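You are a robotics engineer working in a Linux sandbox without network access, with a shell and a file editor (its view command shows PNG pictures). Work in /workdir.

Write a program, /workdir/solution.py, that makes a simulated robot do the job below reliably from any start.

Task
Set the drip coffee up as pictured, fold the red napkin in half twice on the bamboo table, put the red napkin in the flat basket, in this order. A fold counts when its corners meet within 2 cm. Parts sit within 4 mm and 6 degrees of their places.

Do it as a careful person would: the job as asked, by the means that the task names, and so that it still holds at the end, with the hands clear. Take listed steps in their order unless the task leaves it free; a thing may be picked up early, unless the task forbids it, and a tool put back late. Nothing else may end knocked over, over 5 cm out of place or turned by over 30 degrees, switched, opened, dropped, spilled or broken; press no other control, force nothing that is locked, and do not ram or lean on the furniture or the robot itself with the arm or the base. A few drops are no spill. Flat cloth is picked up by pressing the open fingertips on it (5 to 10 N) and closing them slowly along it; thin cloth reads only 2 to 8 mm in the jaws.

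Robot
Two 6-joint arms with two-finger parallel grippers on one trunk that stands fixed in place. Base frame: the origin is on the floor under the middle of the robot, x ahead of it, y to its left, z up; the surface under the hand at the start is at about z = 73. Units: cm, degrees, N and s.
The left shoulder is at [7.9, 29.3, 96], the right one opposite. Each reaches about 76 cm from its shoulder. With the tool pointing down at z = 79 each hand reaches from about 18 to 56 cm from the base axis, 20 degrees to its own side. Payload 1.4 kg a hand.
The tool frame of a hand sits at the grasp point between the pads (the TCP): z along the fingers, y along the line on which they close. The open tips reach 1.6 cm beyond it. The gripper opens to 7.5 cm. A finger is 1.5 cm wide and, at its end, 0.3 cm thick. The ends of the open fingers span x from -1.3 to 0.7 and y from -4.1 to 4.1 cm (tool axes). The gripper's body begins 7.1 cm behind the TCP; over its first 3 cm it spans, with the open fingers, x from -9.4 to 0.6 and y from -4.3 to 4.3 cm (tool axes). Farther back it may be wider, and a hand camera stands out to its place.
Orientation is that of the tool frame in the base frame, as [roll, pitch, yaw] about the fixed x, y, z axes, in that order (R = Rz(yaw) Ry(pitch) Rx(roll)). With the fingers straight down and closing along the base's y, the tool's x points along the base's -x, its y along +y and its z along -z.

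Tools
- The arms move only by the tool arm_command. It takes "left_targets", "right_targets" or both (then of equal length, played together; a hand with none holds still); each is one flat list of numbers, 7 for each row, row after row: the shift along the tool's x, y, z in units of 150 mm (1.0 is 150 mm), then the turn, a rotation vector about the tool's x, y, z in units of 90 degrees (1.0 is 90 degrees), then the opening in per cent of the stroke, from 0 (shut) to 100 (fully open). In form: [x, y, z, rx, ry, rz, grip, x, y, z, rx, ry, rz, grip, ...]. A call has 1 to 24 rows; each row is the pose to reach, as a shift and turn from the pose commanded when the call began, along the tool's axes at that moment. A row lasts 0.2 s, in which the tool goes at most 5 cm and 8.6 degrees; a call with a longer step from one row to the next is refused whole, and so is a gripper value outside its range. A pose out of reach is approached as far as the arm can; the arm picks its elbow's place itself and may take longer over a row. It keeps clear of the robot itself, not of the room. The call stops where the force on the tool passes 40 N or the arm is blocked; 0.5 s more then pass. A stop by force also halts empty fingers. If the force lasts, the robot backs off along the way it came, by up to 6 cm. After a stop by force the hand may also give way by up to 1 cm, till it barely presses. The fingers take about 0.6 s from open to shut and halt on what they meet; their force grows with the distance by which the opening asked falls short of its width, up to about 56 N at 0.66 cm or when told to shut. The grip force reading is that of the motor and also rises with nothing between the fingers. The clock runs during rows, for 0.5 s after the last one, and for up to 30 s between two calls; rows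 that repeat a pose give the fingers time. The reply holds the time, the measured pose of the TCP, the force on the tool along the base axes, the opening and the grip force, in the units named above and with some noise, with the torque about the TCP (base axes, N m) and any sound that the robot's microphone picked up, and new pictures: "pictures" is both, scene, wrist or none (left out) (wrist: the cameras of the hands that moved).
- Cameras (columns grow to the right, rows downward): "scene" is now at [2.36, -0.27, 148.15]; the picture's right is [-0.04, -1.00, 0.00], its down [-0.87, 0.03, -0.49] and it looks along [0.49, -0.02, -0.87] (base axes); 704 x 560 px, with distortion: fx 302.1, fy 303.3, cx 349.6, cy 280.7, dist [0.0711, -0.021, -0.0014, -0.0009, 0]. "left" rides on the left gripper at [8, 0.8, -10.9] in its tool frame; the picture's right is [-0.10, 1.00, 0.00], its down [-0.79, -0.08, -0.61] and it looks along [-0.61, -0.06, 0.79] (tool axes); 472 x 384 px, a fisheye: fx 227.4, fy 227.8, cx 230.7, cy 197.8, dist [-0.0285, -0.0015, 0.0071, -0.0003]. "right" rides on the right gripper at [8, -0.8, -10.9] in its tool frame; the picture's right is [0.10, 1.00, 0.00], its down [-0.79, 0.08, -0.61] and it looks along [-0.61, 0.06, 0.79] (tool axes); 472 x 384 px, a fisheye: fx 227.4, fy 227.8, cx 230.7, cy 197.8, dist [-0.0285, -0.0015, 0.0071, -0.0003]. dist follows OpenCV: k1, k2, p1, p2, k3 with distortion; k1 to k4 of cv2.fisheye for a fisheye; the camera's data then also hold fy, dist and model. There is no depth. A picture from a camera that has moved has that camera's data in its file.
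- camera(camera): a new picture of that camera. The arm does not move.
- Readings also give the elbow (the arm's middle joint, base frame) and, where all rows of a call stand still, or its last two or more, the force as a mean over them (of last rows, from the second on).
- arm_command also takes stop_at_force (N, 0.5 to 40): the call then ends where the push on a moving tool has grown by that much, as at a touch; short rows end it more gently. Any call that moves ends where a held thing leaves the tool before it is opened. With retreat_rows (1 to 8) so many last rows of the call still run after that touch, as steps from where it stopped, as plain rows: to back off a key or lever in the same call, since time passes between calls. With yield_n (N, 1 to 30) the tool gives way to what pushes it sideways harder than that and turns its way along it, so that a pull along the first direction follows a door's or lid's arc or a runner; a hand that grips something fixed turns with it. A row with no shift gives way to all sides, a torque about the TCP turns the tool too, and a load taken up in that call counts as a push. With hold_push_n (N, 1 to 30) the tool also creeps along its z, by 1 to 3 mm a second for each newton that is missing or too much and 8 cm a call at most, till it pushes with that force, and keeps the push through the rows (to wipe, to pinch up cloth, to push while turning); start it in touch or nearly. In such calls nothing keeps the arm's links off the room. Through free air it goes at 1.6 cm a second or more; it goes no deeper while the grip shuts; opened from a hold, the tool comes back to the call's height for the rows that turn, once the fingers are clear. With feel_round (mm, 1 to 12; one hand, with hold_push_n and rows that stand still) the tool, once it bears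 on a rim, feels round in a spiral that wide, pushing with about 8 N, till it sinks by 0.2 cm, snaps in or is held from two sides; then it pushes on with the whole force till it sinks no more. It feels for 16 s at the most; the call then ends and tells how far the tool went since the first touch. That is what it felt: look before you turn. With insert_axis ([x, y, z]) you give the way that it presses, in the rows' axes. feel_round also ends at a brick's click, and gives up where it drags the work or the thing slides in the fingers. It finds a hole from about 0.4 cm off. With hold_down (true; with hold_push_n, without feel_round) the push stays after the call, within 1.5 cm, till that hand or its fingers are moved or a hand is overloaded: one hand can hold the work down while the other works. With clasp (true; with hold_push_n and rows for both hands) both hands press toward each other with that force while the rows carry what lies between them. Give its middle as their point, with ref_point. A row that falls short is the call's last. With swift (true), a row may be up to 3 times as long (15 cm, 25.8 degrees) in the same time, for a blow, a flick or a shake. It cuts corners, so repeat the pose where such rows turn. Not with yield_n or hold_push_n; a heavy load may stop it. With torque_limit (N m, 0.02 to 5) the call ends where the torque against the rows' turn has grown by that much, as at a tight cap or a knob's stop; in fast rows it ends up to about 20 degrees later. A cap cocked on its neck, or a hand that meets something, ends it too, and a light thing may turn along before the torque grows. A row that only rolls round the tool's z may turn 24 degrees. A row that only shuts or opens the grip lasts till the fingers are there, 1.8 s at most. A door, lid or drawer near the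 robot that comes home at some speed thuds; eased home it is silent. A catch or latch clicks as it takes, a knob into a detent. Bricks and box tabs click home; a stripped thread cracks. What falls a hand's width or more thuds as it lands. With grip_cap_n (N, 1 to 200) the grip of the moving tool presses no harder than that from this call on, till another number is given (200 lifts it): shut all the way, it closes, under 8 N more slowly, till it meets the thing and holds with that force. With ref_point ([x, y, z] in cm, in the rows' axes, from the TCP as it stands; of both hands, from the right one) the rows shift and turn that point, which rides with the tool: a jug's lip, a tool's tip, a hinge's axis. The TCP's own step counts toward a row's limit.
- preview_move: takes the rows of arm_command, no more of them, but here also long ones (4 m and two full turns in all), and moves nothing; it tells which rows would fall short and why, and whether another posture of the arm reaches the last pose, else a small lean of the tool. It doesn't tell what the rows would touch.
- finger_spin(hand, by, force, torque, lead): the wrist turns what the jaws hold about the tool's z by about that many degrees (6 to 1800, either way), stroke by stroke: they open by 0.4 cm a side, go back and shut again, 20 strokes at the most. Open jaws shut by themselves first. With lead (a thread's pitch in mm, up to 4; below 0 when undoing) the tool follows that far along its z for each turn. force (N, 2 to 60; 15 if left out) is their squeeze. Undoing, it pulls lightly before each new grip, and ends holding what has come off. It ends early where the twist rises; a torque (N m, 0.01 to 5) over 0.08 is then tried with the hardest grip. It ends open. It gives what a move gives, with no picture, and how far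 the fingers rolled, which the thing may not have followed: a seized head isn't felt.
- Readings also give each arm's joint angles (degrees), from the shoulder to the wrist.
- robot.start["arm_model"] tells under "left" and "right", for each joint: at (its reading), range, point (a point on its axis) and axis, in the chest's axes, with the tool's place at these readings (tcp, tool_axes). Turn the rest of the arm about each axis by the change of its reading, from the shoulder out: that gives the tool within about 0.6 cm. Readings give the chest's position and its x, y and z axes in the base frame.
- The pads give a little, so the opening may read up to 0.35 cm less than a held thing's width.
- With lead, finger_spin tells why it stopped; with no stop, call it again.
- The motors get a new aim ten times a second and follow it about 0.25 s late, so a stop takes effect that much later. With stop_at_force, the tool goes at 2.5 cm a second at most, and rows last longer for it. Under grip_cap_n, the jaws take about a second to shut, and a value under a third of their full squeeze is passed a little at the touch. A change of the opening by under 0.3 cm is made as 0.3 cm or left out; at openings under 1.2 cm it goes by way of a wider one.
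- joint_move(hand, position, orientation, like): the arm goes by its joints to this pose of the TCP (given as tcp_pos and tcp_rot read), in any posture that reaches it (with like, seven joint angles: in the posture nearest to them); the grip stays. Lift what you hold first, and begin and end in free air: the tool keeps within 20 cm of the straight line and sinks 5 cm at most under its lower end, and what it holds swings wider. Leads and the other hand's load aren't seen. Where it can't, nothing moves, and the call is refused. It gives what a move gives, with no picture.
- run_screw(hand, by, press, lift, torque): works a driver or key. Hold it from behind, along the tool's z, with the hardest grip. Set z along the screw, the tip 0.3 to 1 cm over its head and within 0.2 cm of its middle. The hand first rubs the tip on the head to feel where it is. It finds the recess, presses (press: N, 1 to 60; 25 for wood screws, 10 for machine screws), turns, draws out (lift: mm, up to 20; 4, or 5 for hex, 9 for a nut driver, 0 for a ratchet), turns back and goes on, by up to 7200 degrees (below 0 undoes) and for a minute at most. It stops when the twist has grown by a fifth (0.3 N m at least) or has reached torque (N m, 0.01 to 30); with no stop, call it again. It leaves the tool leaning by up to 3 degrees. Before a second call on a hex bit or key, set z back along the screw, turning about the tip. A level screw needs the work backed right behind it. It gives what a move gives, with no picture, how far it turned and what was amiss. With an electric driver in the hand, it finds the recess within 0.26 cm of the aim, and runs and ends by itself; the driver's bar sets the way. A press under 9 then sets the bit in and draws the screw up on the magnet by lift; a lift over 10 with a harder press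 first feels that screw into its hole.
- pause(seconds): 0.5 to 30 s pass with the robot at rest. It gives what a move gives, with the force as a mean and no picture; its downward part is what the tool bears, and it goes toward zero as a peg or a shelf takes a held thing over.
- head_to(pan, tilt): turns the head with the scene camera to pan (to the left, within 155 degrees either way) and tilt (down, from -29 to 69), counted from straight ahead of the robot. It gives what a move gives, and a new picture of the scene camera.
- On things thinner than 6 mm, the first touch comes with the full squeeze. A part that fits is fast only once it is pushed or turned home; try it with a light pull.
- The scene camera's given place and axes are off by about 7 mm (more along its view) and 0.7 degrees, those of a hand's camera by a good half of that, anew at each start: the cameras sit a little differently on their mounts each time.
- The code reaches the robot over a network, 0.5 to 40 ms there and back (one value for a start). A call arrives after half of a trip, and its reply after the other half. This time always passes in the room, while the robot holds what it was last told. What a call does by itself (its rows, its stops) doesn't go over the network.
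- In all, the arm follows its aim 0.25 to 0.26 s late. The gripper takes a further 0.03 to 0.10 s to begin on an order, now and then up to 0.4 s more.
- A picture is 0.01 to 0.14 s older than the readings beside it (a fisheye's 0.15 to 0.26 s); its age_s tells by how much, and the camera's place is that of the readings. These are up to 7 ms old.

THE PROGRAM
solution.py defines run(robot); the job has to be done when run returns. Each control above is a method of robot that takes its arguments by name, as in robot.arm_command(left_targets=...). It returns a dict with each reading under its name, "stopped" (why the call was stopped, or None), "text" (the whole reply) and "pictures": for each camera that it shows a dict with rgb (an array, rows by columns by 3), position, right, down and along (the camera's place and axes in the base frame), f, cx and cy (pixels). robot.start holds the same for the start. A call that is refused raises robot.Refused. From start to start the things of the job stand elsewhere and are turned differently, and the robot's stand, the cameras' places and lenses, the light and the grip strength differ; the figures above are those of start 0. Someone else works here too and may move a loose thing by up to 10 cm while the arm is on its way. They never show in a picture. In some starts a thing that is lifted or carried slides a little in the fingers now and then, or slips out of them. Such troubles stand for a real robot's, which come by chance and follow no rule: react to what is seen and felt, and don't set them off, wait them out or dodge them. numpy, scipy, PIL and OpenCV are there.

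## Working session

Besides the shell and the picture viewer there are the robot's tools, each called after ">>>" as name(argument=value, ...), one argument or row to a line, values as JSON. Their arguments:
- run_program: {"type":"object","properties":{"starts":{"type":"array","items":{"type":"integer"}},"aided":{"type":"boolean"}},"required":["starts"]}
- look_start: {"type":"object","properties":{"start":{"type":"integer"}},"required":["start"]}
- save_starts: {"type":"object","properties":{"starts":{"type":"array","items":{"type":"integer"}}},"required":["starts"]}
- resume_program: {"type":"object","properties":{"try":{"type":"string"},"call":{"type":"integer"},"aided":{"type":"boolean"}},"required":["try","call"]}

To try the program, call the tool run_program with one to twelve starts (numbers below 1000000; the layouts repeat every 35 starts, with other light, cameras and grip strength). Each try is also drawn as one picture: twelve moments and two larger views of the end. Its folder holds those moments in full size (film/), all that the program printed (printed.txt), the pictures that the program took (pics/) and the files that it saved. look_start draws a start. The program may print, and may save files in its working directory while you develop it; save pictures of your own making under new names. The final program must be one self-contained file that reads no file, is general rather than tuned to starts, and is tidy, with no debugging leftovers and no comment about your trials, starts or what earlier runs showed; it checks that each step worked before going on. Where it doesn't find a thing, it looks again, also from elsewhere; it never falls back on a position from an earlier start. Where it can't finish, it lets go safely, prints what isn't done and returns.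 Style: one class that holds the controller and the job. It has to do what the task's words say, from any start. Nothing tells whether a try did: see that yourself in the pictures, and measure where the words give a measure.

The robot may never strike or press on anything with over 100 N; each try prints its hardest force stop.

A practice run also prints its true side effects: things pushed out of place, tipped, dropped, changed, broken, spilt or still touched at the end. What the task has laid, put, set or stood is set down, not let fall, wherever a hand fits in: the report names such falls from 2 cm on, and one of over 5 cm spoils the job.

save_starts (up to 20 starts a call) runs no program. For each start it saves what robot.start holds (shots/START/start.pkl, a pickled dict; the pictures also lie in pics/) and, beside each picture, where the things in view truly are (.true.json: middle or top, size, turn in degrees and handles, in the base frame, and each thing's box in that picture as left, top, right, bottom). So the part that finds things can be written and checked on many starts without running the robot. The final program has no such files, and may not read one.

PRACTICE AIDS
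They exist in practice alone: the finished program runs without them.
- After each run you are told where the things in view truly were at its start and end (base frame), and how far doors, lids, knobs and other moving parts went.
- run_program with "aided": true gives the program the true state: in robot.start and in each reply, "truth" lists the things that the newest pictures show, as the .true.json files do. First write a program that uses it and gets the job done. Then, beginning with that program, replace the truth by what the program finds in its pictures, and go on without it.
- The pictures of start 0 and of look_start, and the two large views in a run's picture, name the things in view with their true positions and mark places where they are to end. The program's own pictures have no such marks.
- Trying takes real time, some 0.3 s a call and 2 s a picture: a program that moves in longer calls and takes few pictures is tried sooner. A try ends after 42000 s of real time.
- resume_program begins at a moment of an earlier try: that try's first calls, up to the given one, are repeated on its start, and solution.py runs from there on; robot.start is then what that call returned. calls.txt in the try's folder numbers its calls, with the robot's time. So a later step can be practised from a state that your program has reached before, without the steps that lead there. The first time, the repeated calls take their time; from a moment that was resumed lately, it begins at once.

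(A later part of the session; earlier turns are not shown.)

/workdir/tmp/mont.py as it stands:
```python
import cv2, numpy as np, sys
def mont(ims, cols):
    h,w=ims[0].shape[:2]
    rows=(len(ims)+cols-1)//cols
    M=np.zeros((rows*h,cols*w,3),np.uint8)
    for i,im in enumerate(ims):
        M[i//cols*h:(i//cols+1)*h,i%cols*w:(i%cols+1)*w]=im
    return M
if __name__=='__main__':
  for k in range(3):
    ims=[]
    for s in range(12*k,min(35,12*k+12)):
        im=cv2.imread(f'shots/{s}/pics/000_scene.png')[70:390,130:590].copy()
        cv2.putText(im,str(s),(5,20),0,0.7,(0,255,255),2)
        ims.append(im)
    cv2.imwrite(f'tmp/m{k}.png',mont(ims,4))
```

>>> run_program(
  starts=[1402,1405,1407,1409,1411,1412,1415,1417,1420,1422,1426,1434],
)

```text
start 1402: the program ran to its end; ended at 693 s after 292 calls; force stops 0; side effects: none; picture: runs/057_start1402/film.png
truly, at the start (base frame, cm): coffee server middle [61.3, -5.0, 73.9], turned -93.0 degrees; small tumbler middle [43.8, 0.7, 76.9], turned -10.0 degrees; phin cup middle [38.0, -8.7, 76.0], turned -90.0 degrees; phin press middle [35.6, 1.7, 75.0], turned 104.0 degrees; phin lid middle [46.1, -8.8, 74.5], turned -90.0 degrees; milk pot middle [36.4, -16.2, 75.3], turned -86.0 degrees; small tea cup middle [43.9, -16.3, 75.1], turned -89.0 degrees; red napkin middle [46.4, 21.7, 73.0], its own corners [[31.4, 38.1, 73.1], [30.1, 7.9, 73.1], [60.4, 6.0, 73.1], [61.7, 36.2, 73.1]], 100% lying open; bamboo table top [65.0, 36.5, 73.0], turned -90.0 degrees; guest basket top [45.3, -32.7, 73.4], turned -99.0 degrees; flat basket middle [45.3, -32.7, 74.2], turned -99.0 degrees
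truly, at the end (base frame, cm): coffee server middle [61.4, -5.0, 73.9], turned -93.0 degrees; small tumbler middle [61.7, -1.2, 78.1], turned -20.0 degrees; phin cup middle [61.8, -1.3, 84.5], turned -48.0 degrees; phin lid middle [61.9, -1.3, 88.4], turned -75.0 degrees; milk pot middle [64.9, -9.9, 76.5], turned -72.0 degrees; small tea cup middle [57.7, -9.5, 76.3], turned -77.0 degrees; red napkin middle [43.1, -33.9, 73.8], its own corners [[37.8, -24.4, 73.5], [38.9, -24.5, 74.4], [38.5, -26.0, 74.3], [38.5, -25.1, 73.5]], 26% lying open; bamboo table top [65.0, 36.5, 73.0], turned -90.0 degrees; guest basket top [45.3, -32.7, 73.4], turned -99.0 degrees; flat basket middle [45.3, -32.7, 74.2], turned -99.0 degrees
Done.

start 1405: the program ran to its end; ended at 660 s after 281 calls; force stops 0; side effects: none; picture: runs/057_start1405/film.png
truly, at the start (base frame, cm): coffee server middle [70.4, -15.0, 73.9], turned -79.0 degrees; small tumbler middle [54.8, -11.6, 76.9], turned -92.0 degrees; phin cup middle [43.2, -18.0, 76.0], turned -87.0 degrees; phin press middle [45.3, -9.4, 75.0], turned -117.0 degrees; phin lid middle [54.1, -19.1, 74.5], turned -86.0 degrees; milk pot middle [44.5, -27.0, 75.3], turned -18.0 degrees; small tea cup middle [57.6, -26.6, 75.1], turned -100.0 degrees; red napkin middle [58.6, 12.3, 73.0], its own corners [[43.5, 28.6, 73.1], [42.5, -1.7, 73.1], [72.8, -3.3, 73.1], [73.8, 26.9, 73.1]], 100% lying open; bamboo table top [70.0, 26.5, 73.0], turned -90.0 degrees; guest basket top [53.5, -42.6, 73.4], turned -90.0 degrees; flat basket middle [53.5, -42.6, 74.2], turned -90.0 degrees
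truly, at the end (base frame, cm): coffee server middle [68.0, -15.3, 73.9], turned -116.0 degrees; small tumbler middle [69.7, -11.9, 78.1], turned -67.0 degrees; phin cup middle [69.6, -12.0, 84.5], turned -80.0 degrees; phin lid middle [69.5, -11.9, 88.4], turned -83.0 degrees; milk pot middle [69.1, -21.2, 76.5], turned 6.0 degrees; small tea cup middle [62.6, -18.0, 76.3], turned -91.0 degrees; red napkin middle [53.1, -43.3, 73.8], its own corners [[48.5, -33.8, 73.5], [48.2, -34.4, 73.6], [47.7, -35.5, 74.1], [48.4, -34.6, 73.5]], 27% lying open; bamboo table top [70.0, 26.5, 73.0], turned -90.0 degrees; guest basket top [53.5, -42.6, 73.4], turned -90.0 degrees; flat basket middle [53.5, -42.6, 74.2], turned -90.0 degrees
Done.

start 1407: the program ran to its end; ended at 691 s after 293 calls; force stops 0; side effects: none; picture: runs/057_start1407/film.png
truly, at the start (base frame, cm): coffee server middle [51.9, -24.5, 73.9], turned -72.0 degrees; small tumbler middle [37.8, -15.2, 76.9], turned -92.0 degrees; phin cup middle [28.8, -23.8, 76.0], turned -84.0 degrees; phin press middle [27.2, -12.2, 75.0], turned -81.0 degrees; phin lid middle [37.8, -23.9, 74.5], turned -89.0 degrees; milk pot middle [26.5, -32.3, 75.3], turned -83.0 degrees; small tea cup middle [36.4, -32.7, 75.1], turned -111.0 degrees; red napkin middle [37.5, 6.6, 73.0], its own corners [[22.8, 23.2, 73.1], [21.0, -7.0, 73.1], [51.3, -9.3, 73.1], [53.0, 20.9, 73.1]], 100% lying open; bamboo table top [55.0, 21.5, 73.0], turned -90.0 degrees; guest basket top [35.7, -47.6, 73.4], turned -91.0 degrees; flat basket middle [35.7, -47.6, 74.2], turned -91.0 degrees
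truly, at the end (base frame, cm): coffee server middle [52.0, -24.5, 73.9], turned -72.0 degrees; small tumbler middle [50.9, -21.0, 78.1], turned -105.0 degrees; phin cup middle [51.0, -21.0, 84.5], turned -138.0 degrees; phin lid middle [50.9, -20.9, 88.4], turned -88.0 degrees; milk pot middle [57.0, -27.9, 76.5], turned -29.0 degrees; small tea cup middle [50.0, -30.2, 76.3], turned -4.0 degrees; red napkin middle [34.3, -47.9, 73.9], its own corners [[29.9, -38.4, 73.5], [29.8, -38.1, 73.7], [29.9, -39.6, 74.0], [29.6, -39.6, 73.5]], 27% lying open; bamboo table top [55.0, 21.5, 73.0], turned -90.0 degrees; guest basket top [35.7, -47.6, 73.4], turned -91.0 degrees; flat basket middle [35.7, -47.6, 74.2], turned -91.0 degrees; teal t-shirt middle [46.6, 50.5, 73.2], its own corners (two of the hem, then the upper outer ends) [[24.7, 32.3, 73.2], [22.3, 65.5, 73.2], [56.3, 76.5, 73.3], [59.8, 26.2, 73.3]], the middle of its top edge [66.8, 52.0, 73.2], 100% lying open
Done.

start 1409: the program ran to its end; ended at 618 s after 271 calls; force stops 0; side effects: none; picture: runs/057_start1409/film.png
truly, at the start (base frame, cm): coffee server middle [64.5, -24.0, 73.9], turned -90.0 degrees; small tumbler middle [50.0, -13.8, 76.9], turned -97.0 degrees; phin cup middle [43.4, -23.8, 76.0], turned -170.0 degrees; phin press middle [40.1, -12.7, 75.0], turned -91.0 degrees; phin lid middle [52.5, -22.0, 74.5], turned -80.0 degrees; milk pot middle [40.1, -34.0, 75.3], turned -90.0 degrees; small tea cup middle [51.0, -32.2, 75.1], turned -83.0 degrees; red napkin middle [53.2, 6.3, 73.0], its own corners [[39.0, 23.4, 73.1], [36.3, -6.7, 73.1], [66.5, -10.1, 73.1], [69.2, 20.0, 73.1]], 100% lying open; bamboo table top [70.0, 21.5, 73.0], turned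 -90.0 degrees; guest basket top [54.0, -48.4, 73.4], turned -94.0 degrees; flat basket middle [54.0, -48.4, 74.2], turned -94.0 degrees
truly, at the end (base frame, cm): coffee server middle [64.6, -24.0, 73.9], turned -90.0 degrees; small tumbler middle [64.6, -20.4, 78.1], turned -108.0 degrees; phin cup middle [64.7, -20.4, 84.5], turned -170.0 degrees; phin lid middle [64.6, -20.5, 88.4], turned -80.0 degrees; milk pot middle [68.2, -28.8, 76.5], turned -41.0 degrees; small tea cup middle [61.0, -28.8, 76.3], turned -49.0 degrees; red napkin middle [52.4, -49.3, 73.9], its own corners [[45.2, -40.9, 73.7], [45.6, -44.3, 74.1], [46.9, -52.3, 75.4], [45.3, -42.2, 73.5]], 24% lying open; bamboo table top [70.0, 21.5, 73.0], turned -90.0 degrees; guest basket top [54.0, -48.4, 73.4], turned -94.0 degrees; flat basket middle [54.0, -48.4, 74.2], turned -94.0 degrees
Done.

start 1411: the program ran to its end; ended at 634 s after 277 calls; force stops 0; side effects: none; picture: runs/057_start1411/film.png
truly, at the start (base frame, cm): coffee server middle [55.7, -7.2, 73.9], turned -81.0 degrees; small tumbler middle [39.8, 2.0, 76.9], turned -88.0 degrees; phin cup middle [32.8, -9.4, 76.0], turned -80.0 degrees; phin press middle [29.4, -0.6, 75.0], turned -110.0 degrees; phin lid middle [42.9, -6.5, 74.5], turned -86.0 degrees; milk pot middle [31.7, -18.1, 75.3], turned -116.0 degrees; small tea cup middle [42.1, -16.9, 75.1], turned -23.0 degrees; red napkin middle [42.7, 22.7, 73.0], its own corners [[27.7, 39.0, 73.1], [26.5, 8.8, 73.1], [56.8, 7.0, 73.1], [58.0, 37.2, 73.1]], 100% lying open; bamboo table top [60.0, 36.5, 73.0], turned -90.0 degrees; guest basket top [41.9, -32.8, 73.4], turned -88.0 degrees; flat basket middle [41.9, -32.8, 74.2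], turned -88.0 degrees; coffee leaflet middle [79.8, -15.1, 86.3], turned -86.0 degrees
truly, at the end (base frame, cm): coffee server middle [55.7, -7.2, 73.9], turned -81.0 degrees; small tumbler middle [55.2, -3.4, 78.1], turned -103.0 degrees; phin cup middle [55.2, -3.5, 84.5], turned -99.0 degrees; phin lid middle [55.2, -3.5, 88.4], turned -91.0 degrees; milk pot middle [60.0, -11.3, 76.5], turned -110.0 degrees; small tea cup middle [52.9, -12.5, 76.3], turned -2.0 degrees; red napkin middle [40.5, -33.1, 73.9], its own corners [[34.7, -24.3, 73.5], [34.0, -24.7, 74.0], [33.5, -27.2, 73.9], [34.4, -25.9, 73.5]], 28% lying open; bamboo table top [60.0, 36.5, 73.0], turned -90.0 degrees; guest basket top [41.9, -32.8, 73.4], turned -88.0 degrees; flat basket middle [41.9, -32.8, 74.2], turned -88.0 degrees
Done.

start 1412: the program ran to its end; ended at 595 s after 260 calls; force stops 0; side effects: none; picture: runs/057_start1412/film.png
truly, at the start (base frame, cm): coffee server middle [61.4, -17.6, 73.9], turned -85.0 degrees; small tumbler middle [43.5, -9.9, 76.9], turned 165.0 degrees; phin cup middle [38.9, -18.8, 76.0], turned 0.0 degrees; phin press middle [32.5, -11.2, 75.0], turned -7.0 degrees; phin lid middle [47.8, -19.0, 74.5], turned -90.0 degrees; milk pot middle [34.2, -27.9, 75.3], turned 20.0 degrees; small tea cup middle [43.3, -27.2, 75.1], turned -78.0 degrees; red napkin middle [48.7, 11.4, 73.0], its own corners [[33.3, 27.4, 73.1], [32.8, -2.9, 73.1], [63.2, -3.9, 73.1], [63.6, 26.3, 73.1]], 100% lying open; bamboo table top [65.0, 26.5, 73.0], turned -90.0 degrees; guest basket top [46.0, -42.3, 73.4], turned -90.0 degrees; flat basket middle [46.0, -42.3, 74.2], turned -90.0 degrees
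truly, at the end (base frame, cm): coffee server middle [61.3, -17.6, 73.9], turned -85.0 degrees; small tumbler middle [61.1, -13.8, 78.1], turned 153.0 degrees; phin cup middle [61.1, -13.7, 84.5], turned -3.0 degrees; phin lid middle [61.1, -13.7, 88.4], turned -88.0 degrees; milk pot middle [65.3, -22.0, 76.5], turned 134.0 degrees; small tea cup middle [58.2, -22.7, 76.3], turned -44.0 degrees; red napkin middle [43.6, -43.9, 74.0], its own corners [[37.9, -34.4, 73.7], [39.3, -35.3, 74.0], [38.2, -36.7, 73.9], [38.0, -35.2, 73.6]], 25% lying open; bamboo table top [65.0, 26.5, 73.0], turned -90.0 degrees; guest basket top [46.0, -42.3, 73.4], turned -90.0 degrees; flat basket middle [46.0, -42.3, 74.2], turned -90.0 degrees
Done.

start 1415: the program ran to its end; ended at 603 s after 257 calls; force stops 0; side effects: none; picture: runs/057_start1415/film.png
truly, at the start (base frame, cm): coffee server middle [60.5, -4.2, 73.9], turned -93.0 degrees; small tumbler middle [46.1, 2.3, 76.9], turned -93.0 degrees; phin cup middle [39.2, -11.0, 76.0], turned -93.0 degrees; phin press middle [36.3, 1.3, 75.0], turned 102.0 degrees; phin lid middle [47.9, -9.7, 74.5], turned -95.0 degrees; milk pot middle [34.5, -19.6, 75.3], turned 103.0 degrees; small tea cup middle [48.1, -17.6, 75.1], turned -88.0 degrees; red napkin middle [48.2, 20.6, 73.0], its own corners [[32.3, 36.0, 73.1], [32.8, 5.8, 73.1], [63.2, 5.8, 73.1], [62.6, 36.0, 73.1]], 100% lying open; bamboo table top [65.0, 36.5, 73.0], turned -90.0 degrees; guest basket top [54.9, -32.8, 73.4], turned -88.0 degrees; flat basket middle [54.9, -32.8, 74.2], turned -88.0 degrees
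truly, at the end (base frame, cm): coffee server middle [60.5, -4.2, 73.9], turned -93.0 degrees; small tumbler middle [60.7, -0.5, 78.1], turned -107.0 degrees; phin cup middle [60.8, -0.5, 84.5], turned -94.0 degrees; phin lid middle [60.9, -0.6, 88.4], turned -81.0 degrees; milk pot middle [63.8, -9.2, 76.5], turned 112.0 degrees; small tea cup middle [56.7, -8.9, 76.3], turned -72.0 degrees; red napkin middle [53.0, -34.4, 73.8], its own corners [[46.5, -26.8, 73.5], [45.8, -26.1, 73.7], [46.0, -27.0, 73.8], [46.6, -27.9, 73.5]], 27% lying open; bamboo table top [65.0, 36.5, 73.0], turned -90.0 degrees; guest basket top [54.9, -32.8, 73.4], turned -88.0 degrees; flat basket middle [54.9, -32.8, 74.2], turned -88.0 degrees
Done.

start 1417: the program ran to its end; ended at 583 s after 249 calls; force stops 0; side effects: none; picture: runs/057_start1417/film.png
truly, at the start (base frame, cm): coffee server middle [66.1, -21.6, 73.9], turned -89.0 degrees; small tumbler middle [53.3, -10.6, 76.9], turned -97.0 degrees; phin cup middle [44.3, -19.0, 76.0], turned -88.0 degrees; phin press middle [45.0, -9.6, 75.0], turned -95.0 degrees; phin lid middle [53.7, -19.7, 74.5], turned -90.0 degrees; milk pot middle [41.7, -27.5, 75.3], turned -43.0 degrees; small tea cup middle [49.3, -27.1, 75.1], turned -98.0 degrees; red napkin middle [55.1, 10.9, 73.0], its own corners [[39.6, 26.8, 73.1], [39.3, -3.5, 73.1], [69.7, -4.3, 73.1], [69.9, 25.9, 73.1]], 100% lying open; guest basket top [51.1, -42.9, 73.4], turned -86.0 degrees; flat basket middle [51.1, -42.9, 74.2], turned -86.0 degrees
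truly, at the end (base frame, cm): coffee server middle [66.1, -21.6, 73.9], turned -89.0 degrees; small tumbler middle [66.2, -17.9, 78.1], turned -108.0 degrees; phin cup middle [66.2, -18.0, 84.5], turned -113.0 degrees; phin lid middle [66.2, -17.9, 88.4], turned -81.0 degrees; milk pot middle [69.8, -26.5, 76.5], turned -13.0 degrees; small tea cup middle [62.6, -26.4, 76.3], turned -68.0 degrees; red napkin middle [50.6, -44.2, 73.8], its own corners [[46.0, -35.1, 73.5], [45.2, -35.3, 73.8], [45.7, -35.7, 73.8], [45.1, -36.4, 73.5]], 26% lying open; bamboo table top [70.0, 26.5, 73.0], turned -90.0 degrees; guest basket top [51.1, -42.9, 73.4], turned -86.0 degrees; flat basket middle [51.1, -42.9, 74.2], turned -86.0 degrees
Done.

start 1420: the program ran to its end; ended at 345 s after 140 calls; force stops 0; side effects: none; picture: runs/057_start1420/film.png
truly, at the start (base frame, cm): coffee server middle [54.5, -9.0, 73.9], turned -90.0 degrees; small tumbler middle [42.9, 0.3, 76.9], turned -83.0 degrees; phin cup middle [33.0, -8.7, 76.0], turned -90.0 degrees; phin press middle [33.2, -0.2, 75.0], turned -136.0 degrees; phin lid middle [43.0, -7.6, 74.5], turned -173.0 degrees; milk pot middle [29.9, -16.5, 75.3], turned 66.0 degrees; small tea cup middle [41.4, -16.0, 75.1], turned -107.0 degrees; red napkin middle [42.8, 20.9, 73.0], its own corners [[28.8, 38.1, 73.1], [25.7, 8.0, 73.1], [55.9, 4.4, 73.1], [58.9, 34.5, 73.1]], 100% lying open; bamboo table top [60.0, 36.5, 73.0], turned -90.0 degrees; guest basket top [37.8, -32.6, 73.4], turned -91.0 degrees; flat basket middle [37.8, -32.6, 74.2], turned -91.0 degrees
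truly, at the end (base frame, cm): coffee server middle [54.9, -9.2, 73.9], turned -91.0 degrees; small tumbler middle [55.0, -5.5, 78.1], turned -99.0 degrees; phin cup middle [55.1, -5.4, 84.5], turned -112.0 degrees; phin press middle [55.1, -5.5, 85.4], turned -168.0 degrees; phin lid middle [55.1, -5.4, 88.4], turned -178.0 degrees; milk pot middle [58.5, -14.0, 76.5], turned 53.0 degrees; small tea cup middle [51.8, -14.2, 76.7], turned -129.0 degrees; red napkin middle [42.8, 20.9, 73.0], its own corners [[28.8, 38.1, 73.1], [25.7, 8.0, 73.1], [55.9, 4.4, 73.1], [58.9, 34.5, 73.1]], 100% lying open; bamboo table top [60.0, 36.5, 73.0], turned -90.0 degrees; guest basket top [37.8, -32.6, 73.4], turned -91.0 degrees; flat basket middle [37.8, -32.6, 74.2], turned -91.0 degrees
the tumbler slipped out of the fingers
the tea slipped out of the fingers
the tea is not where it seemed to have fallen
there is no room to stand the tea up
there is no room to stand the tea up
Not done: setting up the tea, folding the napkin, putting the napkin in the basket

start 1422: the program ran to its end; ended at 649 s after 275 calls; force stops 0; side effects: none; picture: runs/057_start1422/film.png
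truly, at the start (base frame, cm): coffee server middle [64.7, -8.4, 73.9], turned -95.0 degrees; small tumbler middle [49.0, -0.7, 76.9], turned -92.0 degrees; phin cup middle [42.0, -8.9, 76.0], turned -92.0 degrees; phin press middle [39.4, -0.3, 75.0], turned -89.0 degrees; phin lid middle [52.8, -9.0, 74.5], turned -90.0 degrees; milk pot middle [44.6, -17.4, 75.3], turned 103.0 degrees; small tea cup middle [51.6, -16.6, 75.1], turned -86.0 degrees; red napkin middle [58.0, 21.3, 73.0], its own corners [[44.0, 38.6, 73.1], [40.9, 8.5, 73.1], [71.1, 4.8, 73.1], [74.1, 34.9, 73.1]], 100% lying open; bamboo table top [70.0, 36.5, 73.0], turned -90.0 degrees; guest basket top [53.6, -33.2, 73.4], turned -92.0 degrees; flat basket middle [53.6, -33.2, 74.2], turned -92.0 degrees
truly, at the end (base frame, cm): coffee server middle [64.7, -8.4, 73.9], turned -95.0 degrees; small tumbler middle [65.2, -4.7, 78.1], turned -93.0 degrees; phin cup middle [65.2, -4.6, 84.5], turned -90.0 degrees; phin lid middle [65.3, -4.6, 88.4], turned -81.0 degrees; milk pot middle [67.9, -13.6, 76.5], turned 120.0 degrees; small tea cup middle [60.8, -12.8, 76.3], turned -75.0 degrees; red napkin middle [52.4, -34.0, 73.8], its own corners [[46.2, -25.4, 73.6], [46.3, -26.2, 74.9], [46.4, -26.9, 74.7], [47.0, -25.7, 73.5]], 27% lying open; bamboo table top [70.0, 36.5, 73.0], turned -90.0 degrees; guest basket top [53.6, -33.2, 73.4], turned -92.0 degrees; flat basket middle [53.6, -33.2, 74.2], turned -92.0 degrees
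Done.

start 1426: the program ran to its end; ended at 636 s after 273 calls; force stops 0; side effects: none; picture: runs/057_start1426/film.png
truly, at the start (base frame, cm): coffee server middle [55.0, -18.4, 73.9], turned -89.0 degrees; small tumbler middle [39.3, -9.7, 76.9], turned -95.0 degrees; phin cup middle [33.0, -18.7, 76.0], turned -90.0 degrees; phin press middle [30.8, -8.3, 75.0], turned -68.0 degrees; phin lid middle [42.7, -18.6, 74.5], turned -80.0 degrees; milk pot middle [28.8, -34.7, 75.3], turned 38.0 degrees; small tea cup middle [34.2, -26.8, 75.1], turned -85.0 degrees; red napkin middle [41.1, 11.3, 73.0], its own corners [[25.7, 27.3, 73.1], [25.2, -2.9, 73.1], [55.5, -4.1, 73.1], [56.1, 26.2, 73.1]], 100% lying open; bamboo table top [60.0, 26.5, 73.0], turned -90.0 degrees; guest basket top [44.1, -43.2, 73.4], turned -88.0 degrees; flat basket middle [44.1, -43.2, 74.2], turned -88.0 degrees
truly, at the end (base frame, cm): coffee server middle [55.5, -18.5, 73.9], turned -91.0 degrees; small tumbler middle [55.8, -14.8, 78.1], turned -114.0 degrees; phin cup middle [55.8, -14.8, 84.5], turned -139.0 degrees; phin lid middle [55.7, -14.9, 88.4], turned -83.0 degrees; milk pot middle [59.0, -23.4, 76.5], turned 172.0 degrees; small tea cup middle [51.9, -23.2, 76.3], turned -86.0 degrees; red napkin middle [41.6, -43.1, 74.0], its own corners [[36.4, -33.9, 74.2], [36.3, -34.1, 74.4], [37.7, -34.4, 73.9], [36.1, -34.9, 73.5]], 25% lying open; bamboo table top [60.0, 26.5, 73.0], turned -90.0 degrees; guest basket top [44.1, -43.2, 73.4], turned -88.0 degrees; flat basket middle [44.1, -43.2, 74.2], turned -88.0 degrees; teal t-shirt middle [51.6, 55.5, 73.2], its own corners (two of the hem, then the upper outer ends) [[29.7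, 37.3, 73.2], [27.3, 70.5, 73.2], [61.3, 81.5, 73.3], [64.8, 31.2, 73.3]], the middle of its top edge [71.8, 57.0, 73.2], 100% lying open
Done.

start 1434: the program ran to its end; ended at 600 s after 256 calls; force stops 0; side effects: none; picture: runs/057_start1434/film.png
truly, at the start (base frame, cm): coffee server middle [60.2, -13.4, 73.9], turned -90.0 degrees; small tumbler middle [45.1, -4.3, 76.9], turned -144.0 degrees; phin cup middle [38.0, -13.7, 76.0], turned -90.0 degrees; phin press middle [36.4, -3.7, 75.0], turned -113.0 degrees; phin lid middle [47.9, -14.0, 74.5], turned 2.0 degrees; milk pot middle [32.3, -22.2, 75.3], turned 80.0 degrees; small tea cup middle [49.4, -22.1, 75.1], turned -90.0 degrees; red napkin middle [50.1, 15.9, 73.0], its own corners [[34.6, 31.8, 73.1], [34.3, 1.5, 73.1], [64.7, 0.7, 73.1], [64.9, 30.9, 73.1]], 100% lying open; bamboo table top [65.0, 31.5, 73.0], turned -90.0 degrees; guest basket top [46.3, -37.5, 73.4], turned -94.0 degrees; flat basket middle [46.3, -37.5, 74.2], turned -94.0 degrees
truly, at the end (base frame, cm): coffee server middle [60.4, -13.2, 73.9], turned -91.0 degrees; small tumbler middle [60.6, -9.5, 78.1], turned -159.0 degrees; phin cup middle [60.6, -9.5, 84.5], turned -98.0 degrees; phin lid middle [60.7, -9.5, 88.4], turned -1.0 degrees; milk pot middle [64.0, -18.1, 76.5], turned 75.0 degrees; small tea cup middle [56.8, -17.9, 76.3], turned -67.0 degrees; red napkin middle [44.4, -37.7, 73.8], its own corners [[39.8, -28.0, 73.5], [39.8, -28.6, 74.3], [40.9, -29.2, 74.1], [39.6, -29.0, 73.5]], 26% lying open; bamboo table top [65.0, 31.5, 73.0], turned -90.0 degrees; guest basket top [46.3, -37.5, 73.4], turned -94.0 degrees; flat basket middle [46.3, -37.5, 74.2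], turned -94.0 degrees
Done.
```

```bash
cd /workdir && cat > tmp/end.py <<'E'
import numpy as np
from numpy.linalg import norm
D={1402:[[37.8,-24.4,73.5],[38.9,-24.5,74.4],[38.5,-26.0,74.3],[38.5,-25.1,73.5]],
1405:[[48.5,-33.8,73.5],[48.2,-34.4,73.6],[47.7,-35.5,74.1],[48.4,-34.6,73.5]],
1407:[[29.9,-38.4,73.5],[29.8,-38.1,73.7],[29.9,-39.6,74.0],[29.6,-39.6,73.5]],
1409:[[45.2,-40.9,73.7],[45.6,-44.3,74.1],[46.9,-52.3,75.4],[45.3,-42.2,73.5]],
1411:[[34.7,-24.3,73.5],[34.0,-24.7,74.0],[33.5,-27.2,73.9],[34.4,-25.9,73.5]],
1412:[[37.9,-34.4,73.7],[39.3,-35.3,74.0],[38.2,-36.7,73.9],[38.0,-35.2,73.6]],
1415:[[46.5,-26.8,73.5],[45.8,-26.1,73.7],[46.0,-27.0,73.8],[46.6,-27.9,73.5]],
1417:[[46.0,-35.1,73.5],[45.2,-35.3,73.8],[45.7,-35.7,73.8],[45.1,-36.4,73.5]],
1422:[[46.2,-25.4,73.6],[46.3,-26.2,74.9],[46.4,-26.9,74.7],[47.0,-25.7,73.5]],
1426:[[36.4,-33.9,74.2],[36.3,-34.1,74.4],[37.7,-34.4,73.9],[36.1,-34.9,73.5]],
1434:[[39.8,-28.0,73.5],[39.8,-28.6,74.3],[40.9,-29.2,74.1],[39.6,-29.0,73.5]]}
a=np.radians(75);R=np.array([[np.cos(a),-np.sin(a),0],[np.sin(a),np.cos(a),0],[0,0,1]]);A=[]
np.set_printoptions(precision=1,suppress=True)
for k,C in D.items():
    C=np.array(C);O=(C-C[3])@R;print(k,*O[:3],'MAX %.2f xy %.2f mid %.1f'%(norm(C[:,None]-C,axis=2).max(),norm(C[:,None,:2]-C[:,:2],axis=2).max(),norm(C-C.mean(0),axis=1).max()))
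    if k!=1409: A.append(O[:3])
print(np.mean(A,0).round(2).tolist(),np.std(A,0).round(2).tolist())
E
python3 tmp/end.py; ls runs/057_start1409 runs/057_start1409/pics | head -20; ls runs/057_start1409/pics | wc -l; tail -5 runs/057_start1409/calls.txt | cut -c1-200
```

```text
1402 [0.5 0.9 0. ] [ 0.7 -0.2  0.9] [-0.9 -0.2  0.8] MAX 1.92 xy 1.75 mid 1.1
1405 [0.8 0.1 0. ] [0.1 0.2 0.1] [-1.1  0.4  0.6] MAX 1.97 xy 1.88 mid 1.1
1407 [1.2 0.  0. ] [1.5 0.2 0.2] [ 0.1 -0.3  0.5] MAX 1.53 xy 1.51 mid 0.8
1409 [1.2 0.4 0.2] [-2.  -0.8  0.6] [-9.3 -4.2  1.9] MAX 11.65 xy 11.53 mid 7.6
1411 [1.6 0.1 0. ] [1.1 0.7 0.5] [-1.5  0.5  0.4] MAX 3.16 xy 3.14 mid 1.8
1412 [0.7 0.3 0.1] [ 0.2 -1.3  0.4] [-1.4 -0.6  0.3] MAX 2.33 xy 2.32 mid 1.3
1415 [1.  0.4 0. ] [1.5 1.2 0.2] [0.7 0.8 0.3] MAX 1.98 xy 1.97 mid 1.0
1417 [ 1.5 -0.5  0. ] [1.1 0.2 0.3] [ 0.8 -0.4  0.3] MAX 1.58 xy 1.58 mid 0.9
1422 [0.1 0.9 0.1] [-0.7  0.5  1.4] [-1.3  0.3  1.2] MAX 1.87 xy 1.51 mid 1.0
1426 [ 1.  -0.   0.7] [0.8 0.  0.9] [ 0.9 -1.4  0.4] MAX 1.72 xy 1.68 mid 1.1
1434 [1.  0.1 0. ] [ 0.4 -0.1  0.8] [ 0.1 -1.3  0.6] MAX 1.73 xy 1.63 mid 1.0
[[0.96, 0.22, 0.09], [0.68, 0.15, 0.57], [-0.35, -0.22, 0.54]] [[0.43, 0.39, 0.21], [0.64, 0.63, 0.4], [0.93, 0.71, 0.27]]
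runs/057_start1409:
calls.txt
film
film.png
pics
printed.txt
solution.py

runs/057_start1409/pics:
000_left.json
000_left.png
000_right.json
000_right.png
000_scene.json
000_scene.png
004_scene.json
004_scene.png
007_right.json
007_right.png
008_right.json
392
267 607.8 s arm_command
268 609.4 s arm_command
269 612.0 s arm_command
270 616.7 s arm_command
271 617.7 s head_to
```

View /workdir/runs/057_start1409/film.png

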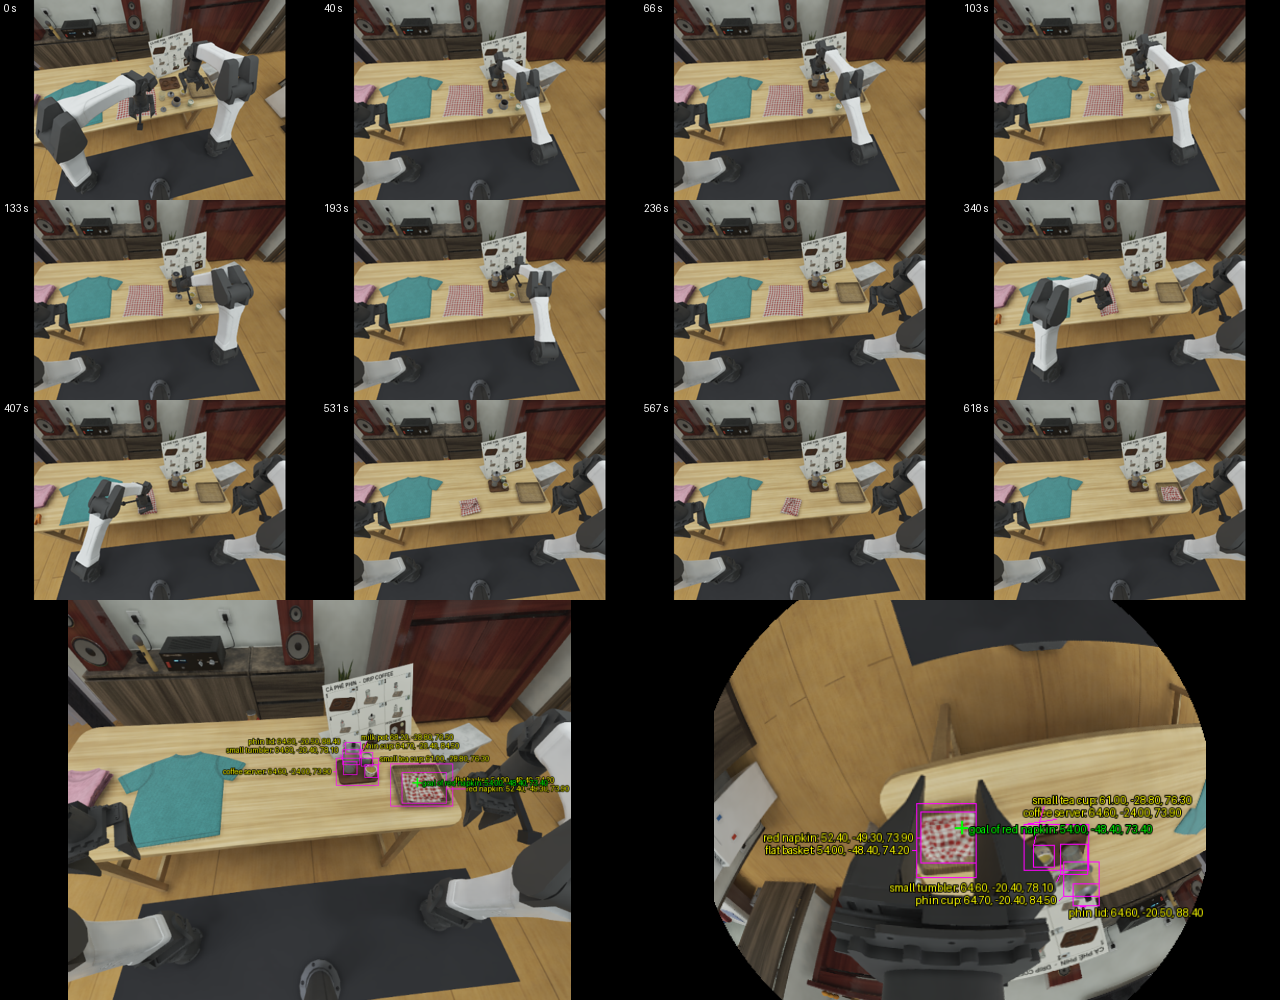

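View /workdir/runs/057_start1420/film.png

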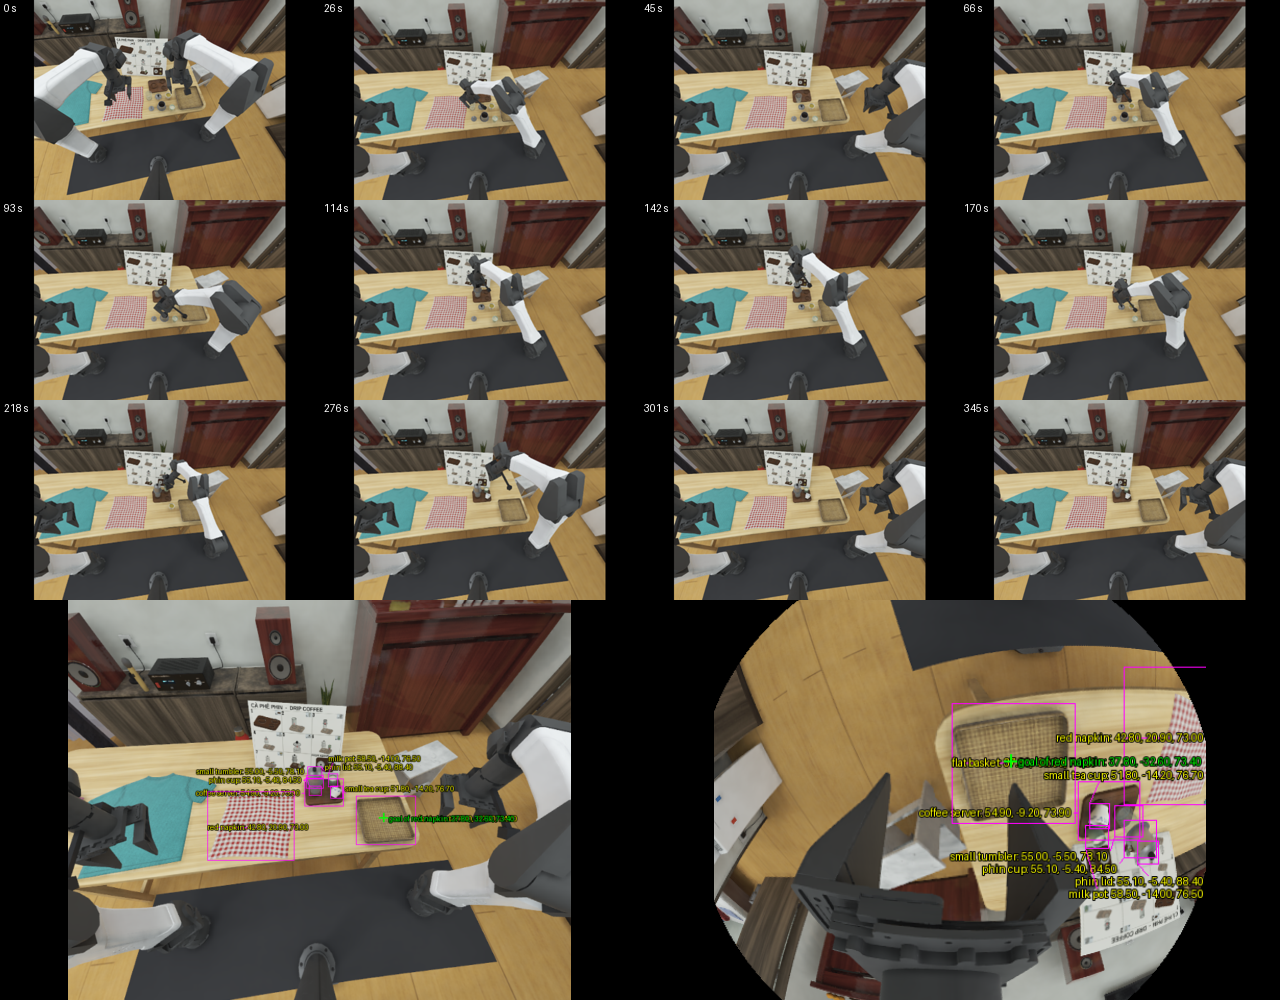

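```bash
cd /workdir/tmp && cat > v1.py <<'E'
import sys,glob,cv2,numpy as np
from mont import mont
d='/workdir/runs/'+sys.argv[1];cam=sys.argv[2];a,b=int(sys.argv[3]),int(sys.argv[4]);cols=int(sys.argv[5]);sc=float(sys.argv[6]) if len(sys.argv)>6 else .6
ims=[]
for f in sorted(glob.glob(d+'/pics/*_'+cam+'.png')):
    n=int(f.split('/')[-1][:3])
    if a<=n<=b:
        im=cv2.imread(f);im=cv2.resize(im,None,fx=sc,fy=sc,interpolation=cv2.INTER_AREA if sc<1 else cv2.INTER_CUBIC);cv2.putText(im,str(n),(5,20),0,.6,(0,255,255),2);ims.append(im)
print(len(ims));cv2.imwrite(sys.argv[7] if len(sys.argv)>7 else 'a.png',mont(ims,cols))
E
ls ../runs/057_start1409/pics | grep scene.png | tr '\n' ' '; ls ../runs/057_start1420/pics | grep scene.png | tr '\n' ' '; python3 v1.py 057_start1409 left 200 245 5 .6; python3 v1.py 057_start1420 right 108 140 5 .6 b.png
```

```text
000_scene.png 004_scene.png 137_scene.png 196_scene.png 223_scene.png 278_scene.png 279_scene.png 294_scene.png 314_scene.png 000_scene.png 004_scene.png 023_scene.png 156_scene.png 162_scene.png 168_scene.png 17
23
```

View /workdir/tmp/a.png

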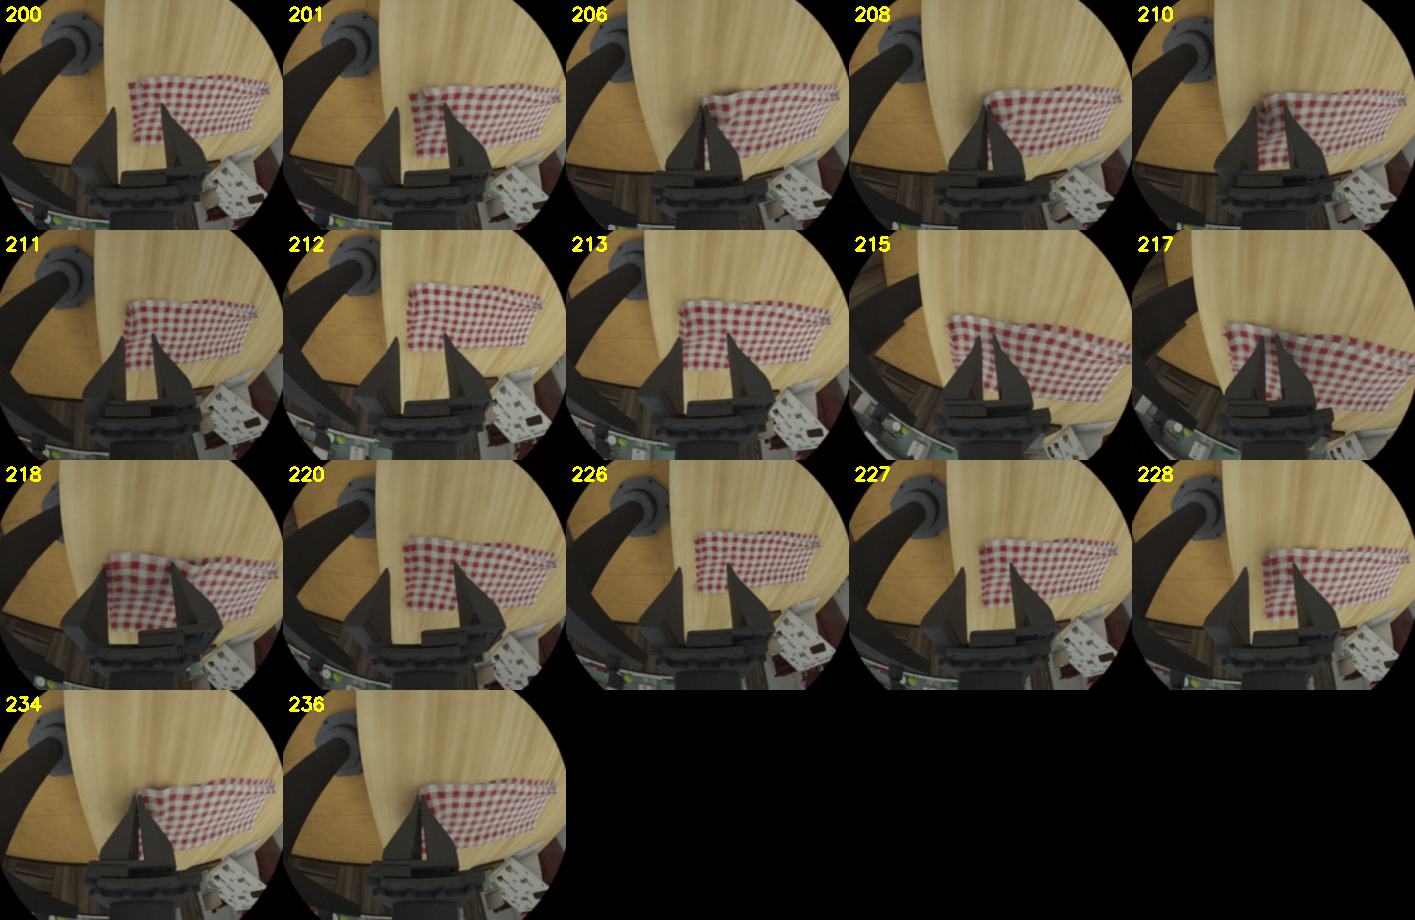

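View /workdir/tmp/b.png

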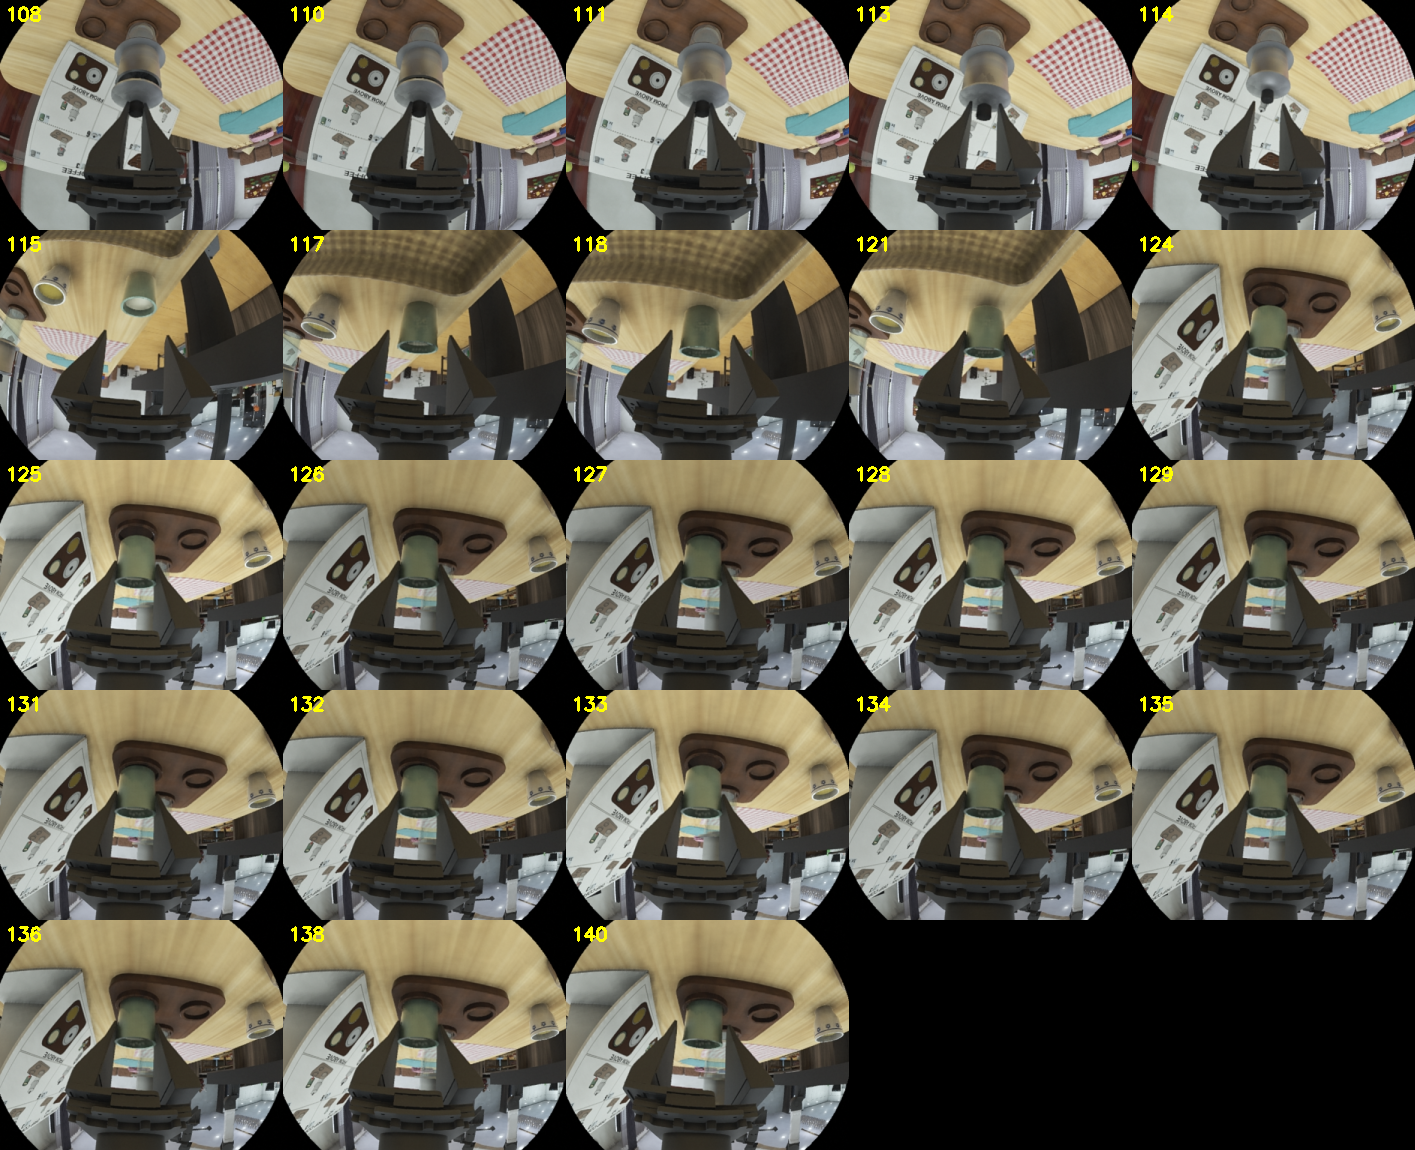

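```bash
cd /workdir; ls; ls tries 2>/dev/null | tail -30; wc -l solution.py src/*
```

```text
build.sh
pics
runs
shots
solution.py
src
start0
tmp
  2119 solution.py
   159 src/10_geom.py
    89 src/20_shapes.py
   259 src/30_vision.py
   140 src/35_search.py
   251 src/40_plan.py
   100 src/45_cloth.py
   376 src/50_class.py
   217 src/60_coffee.py
   468 src/70_napkin.py
    60 src/80_run.py
  4238 total
```

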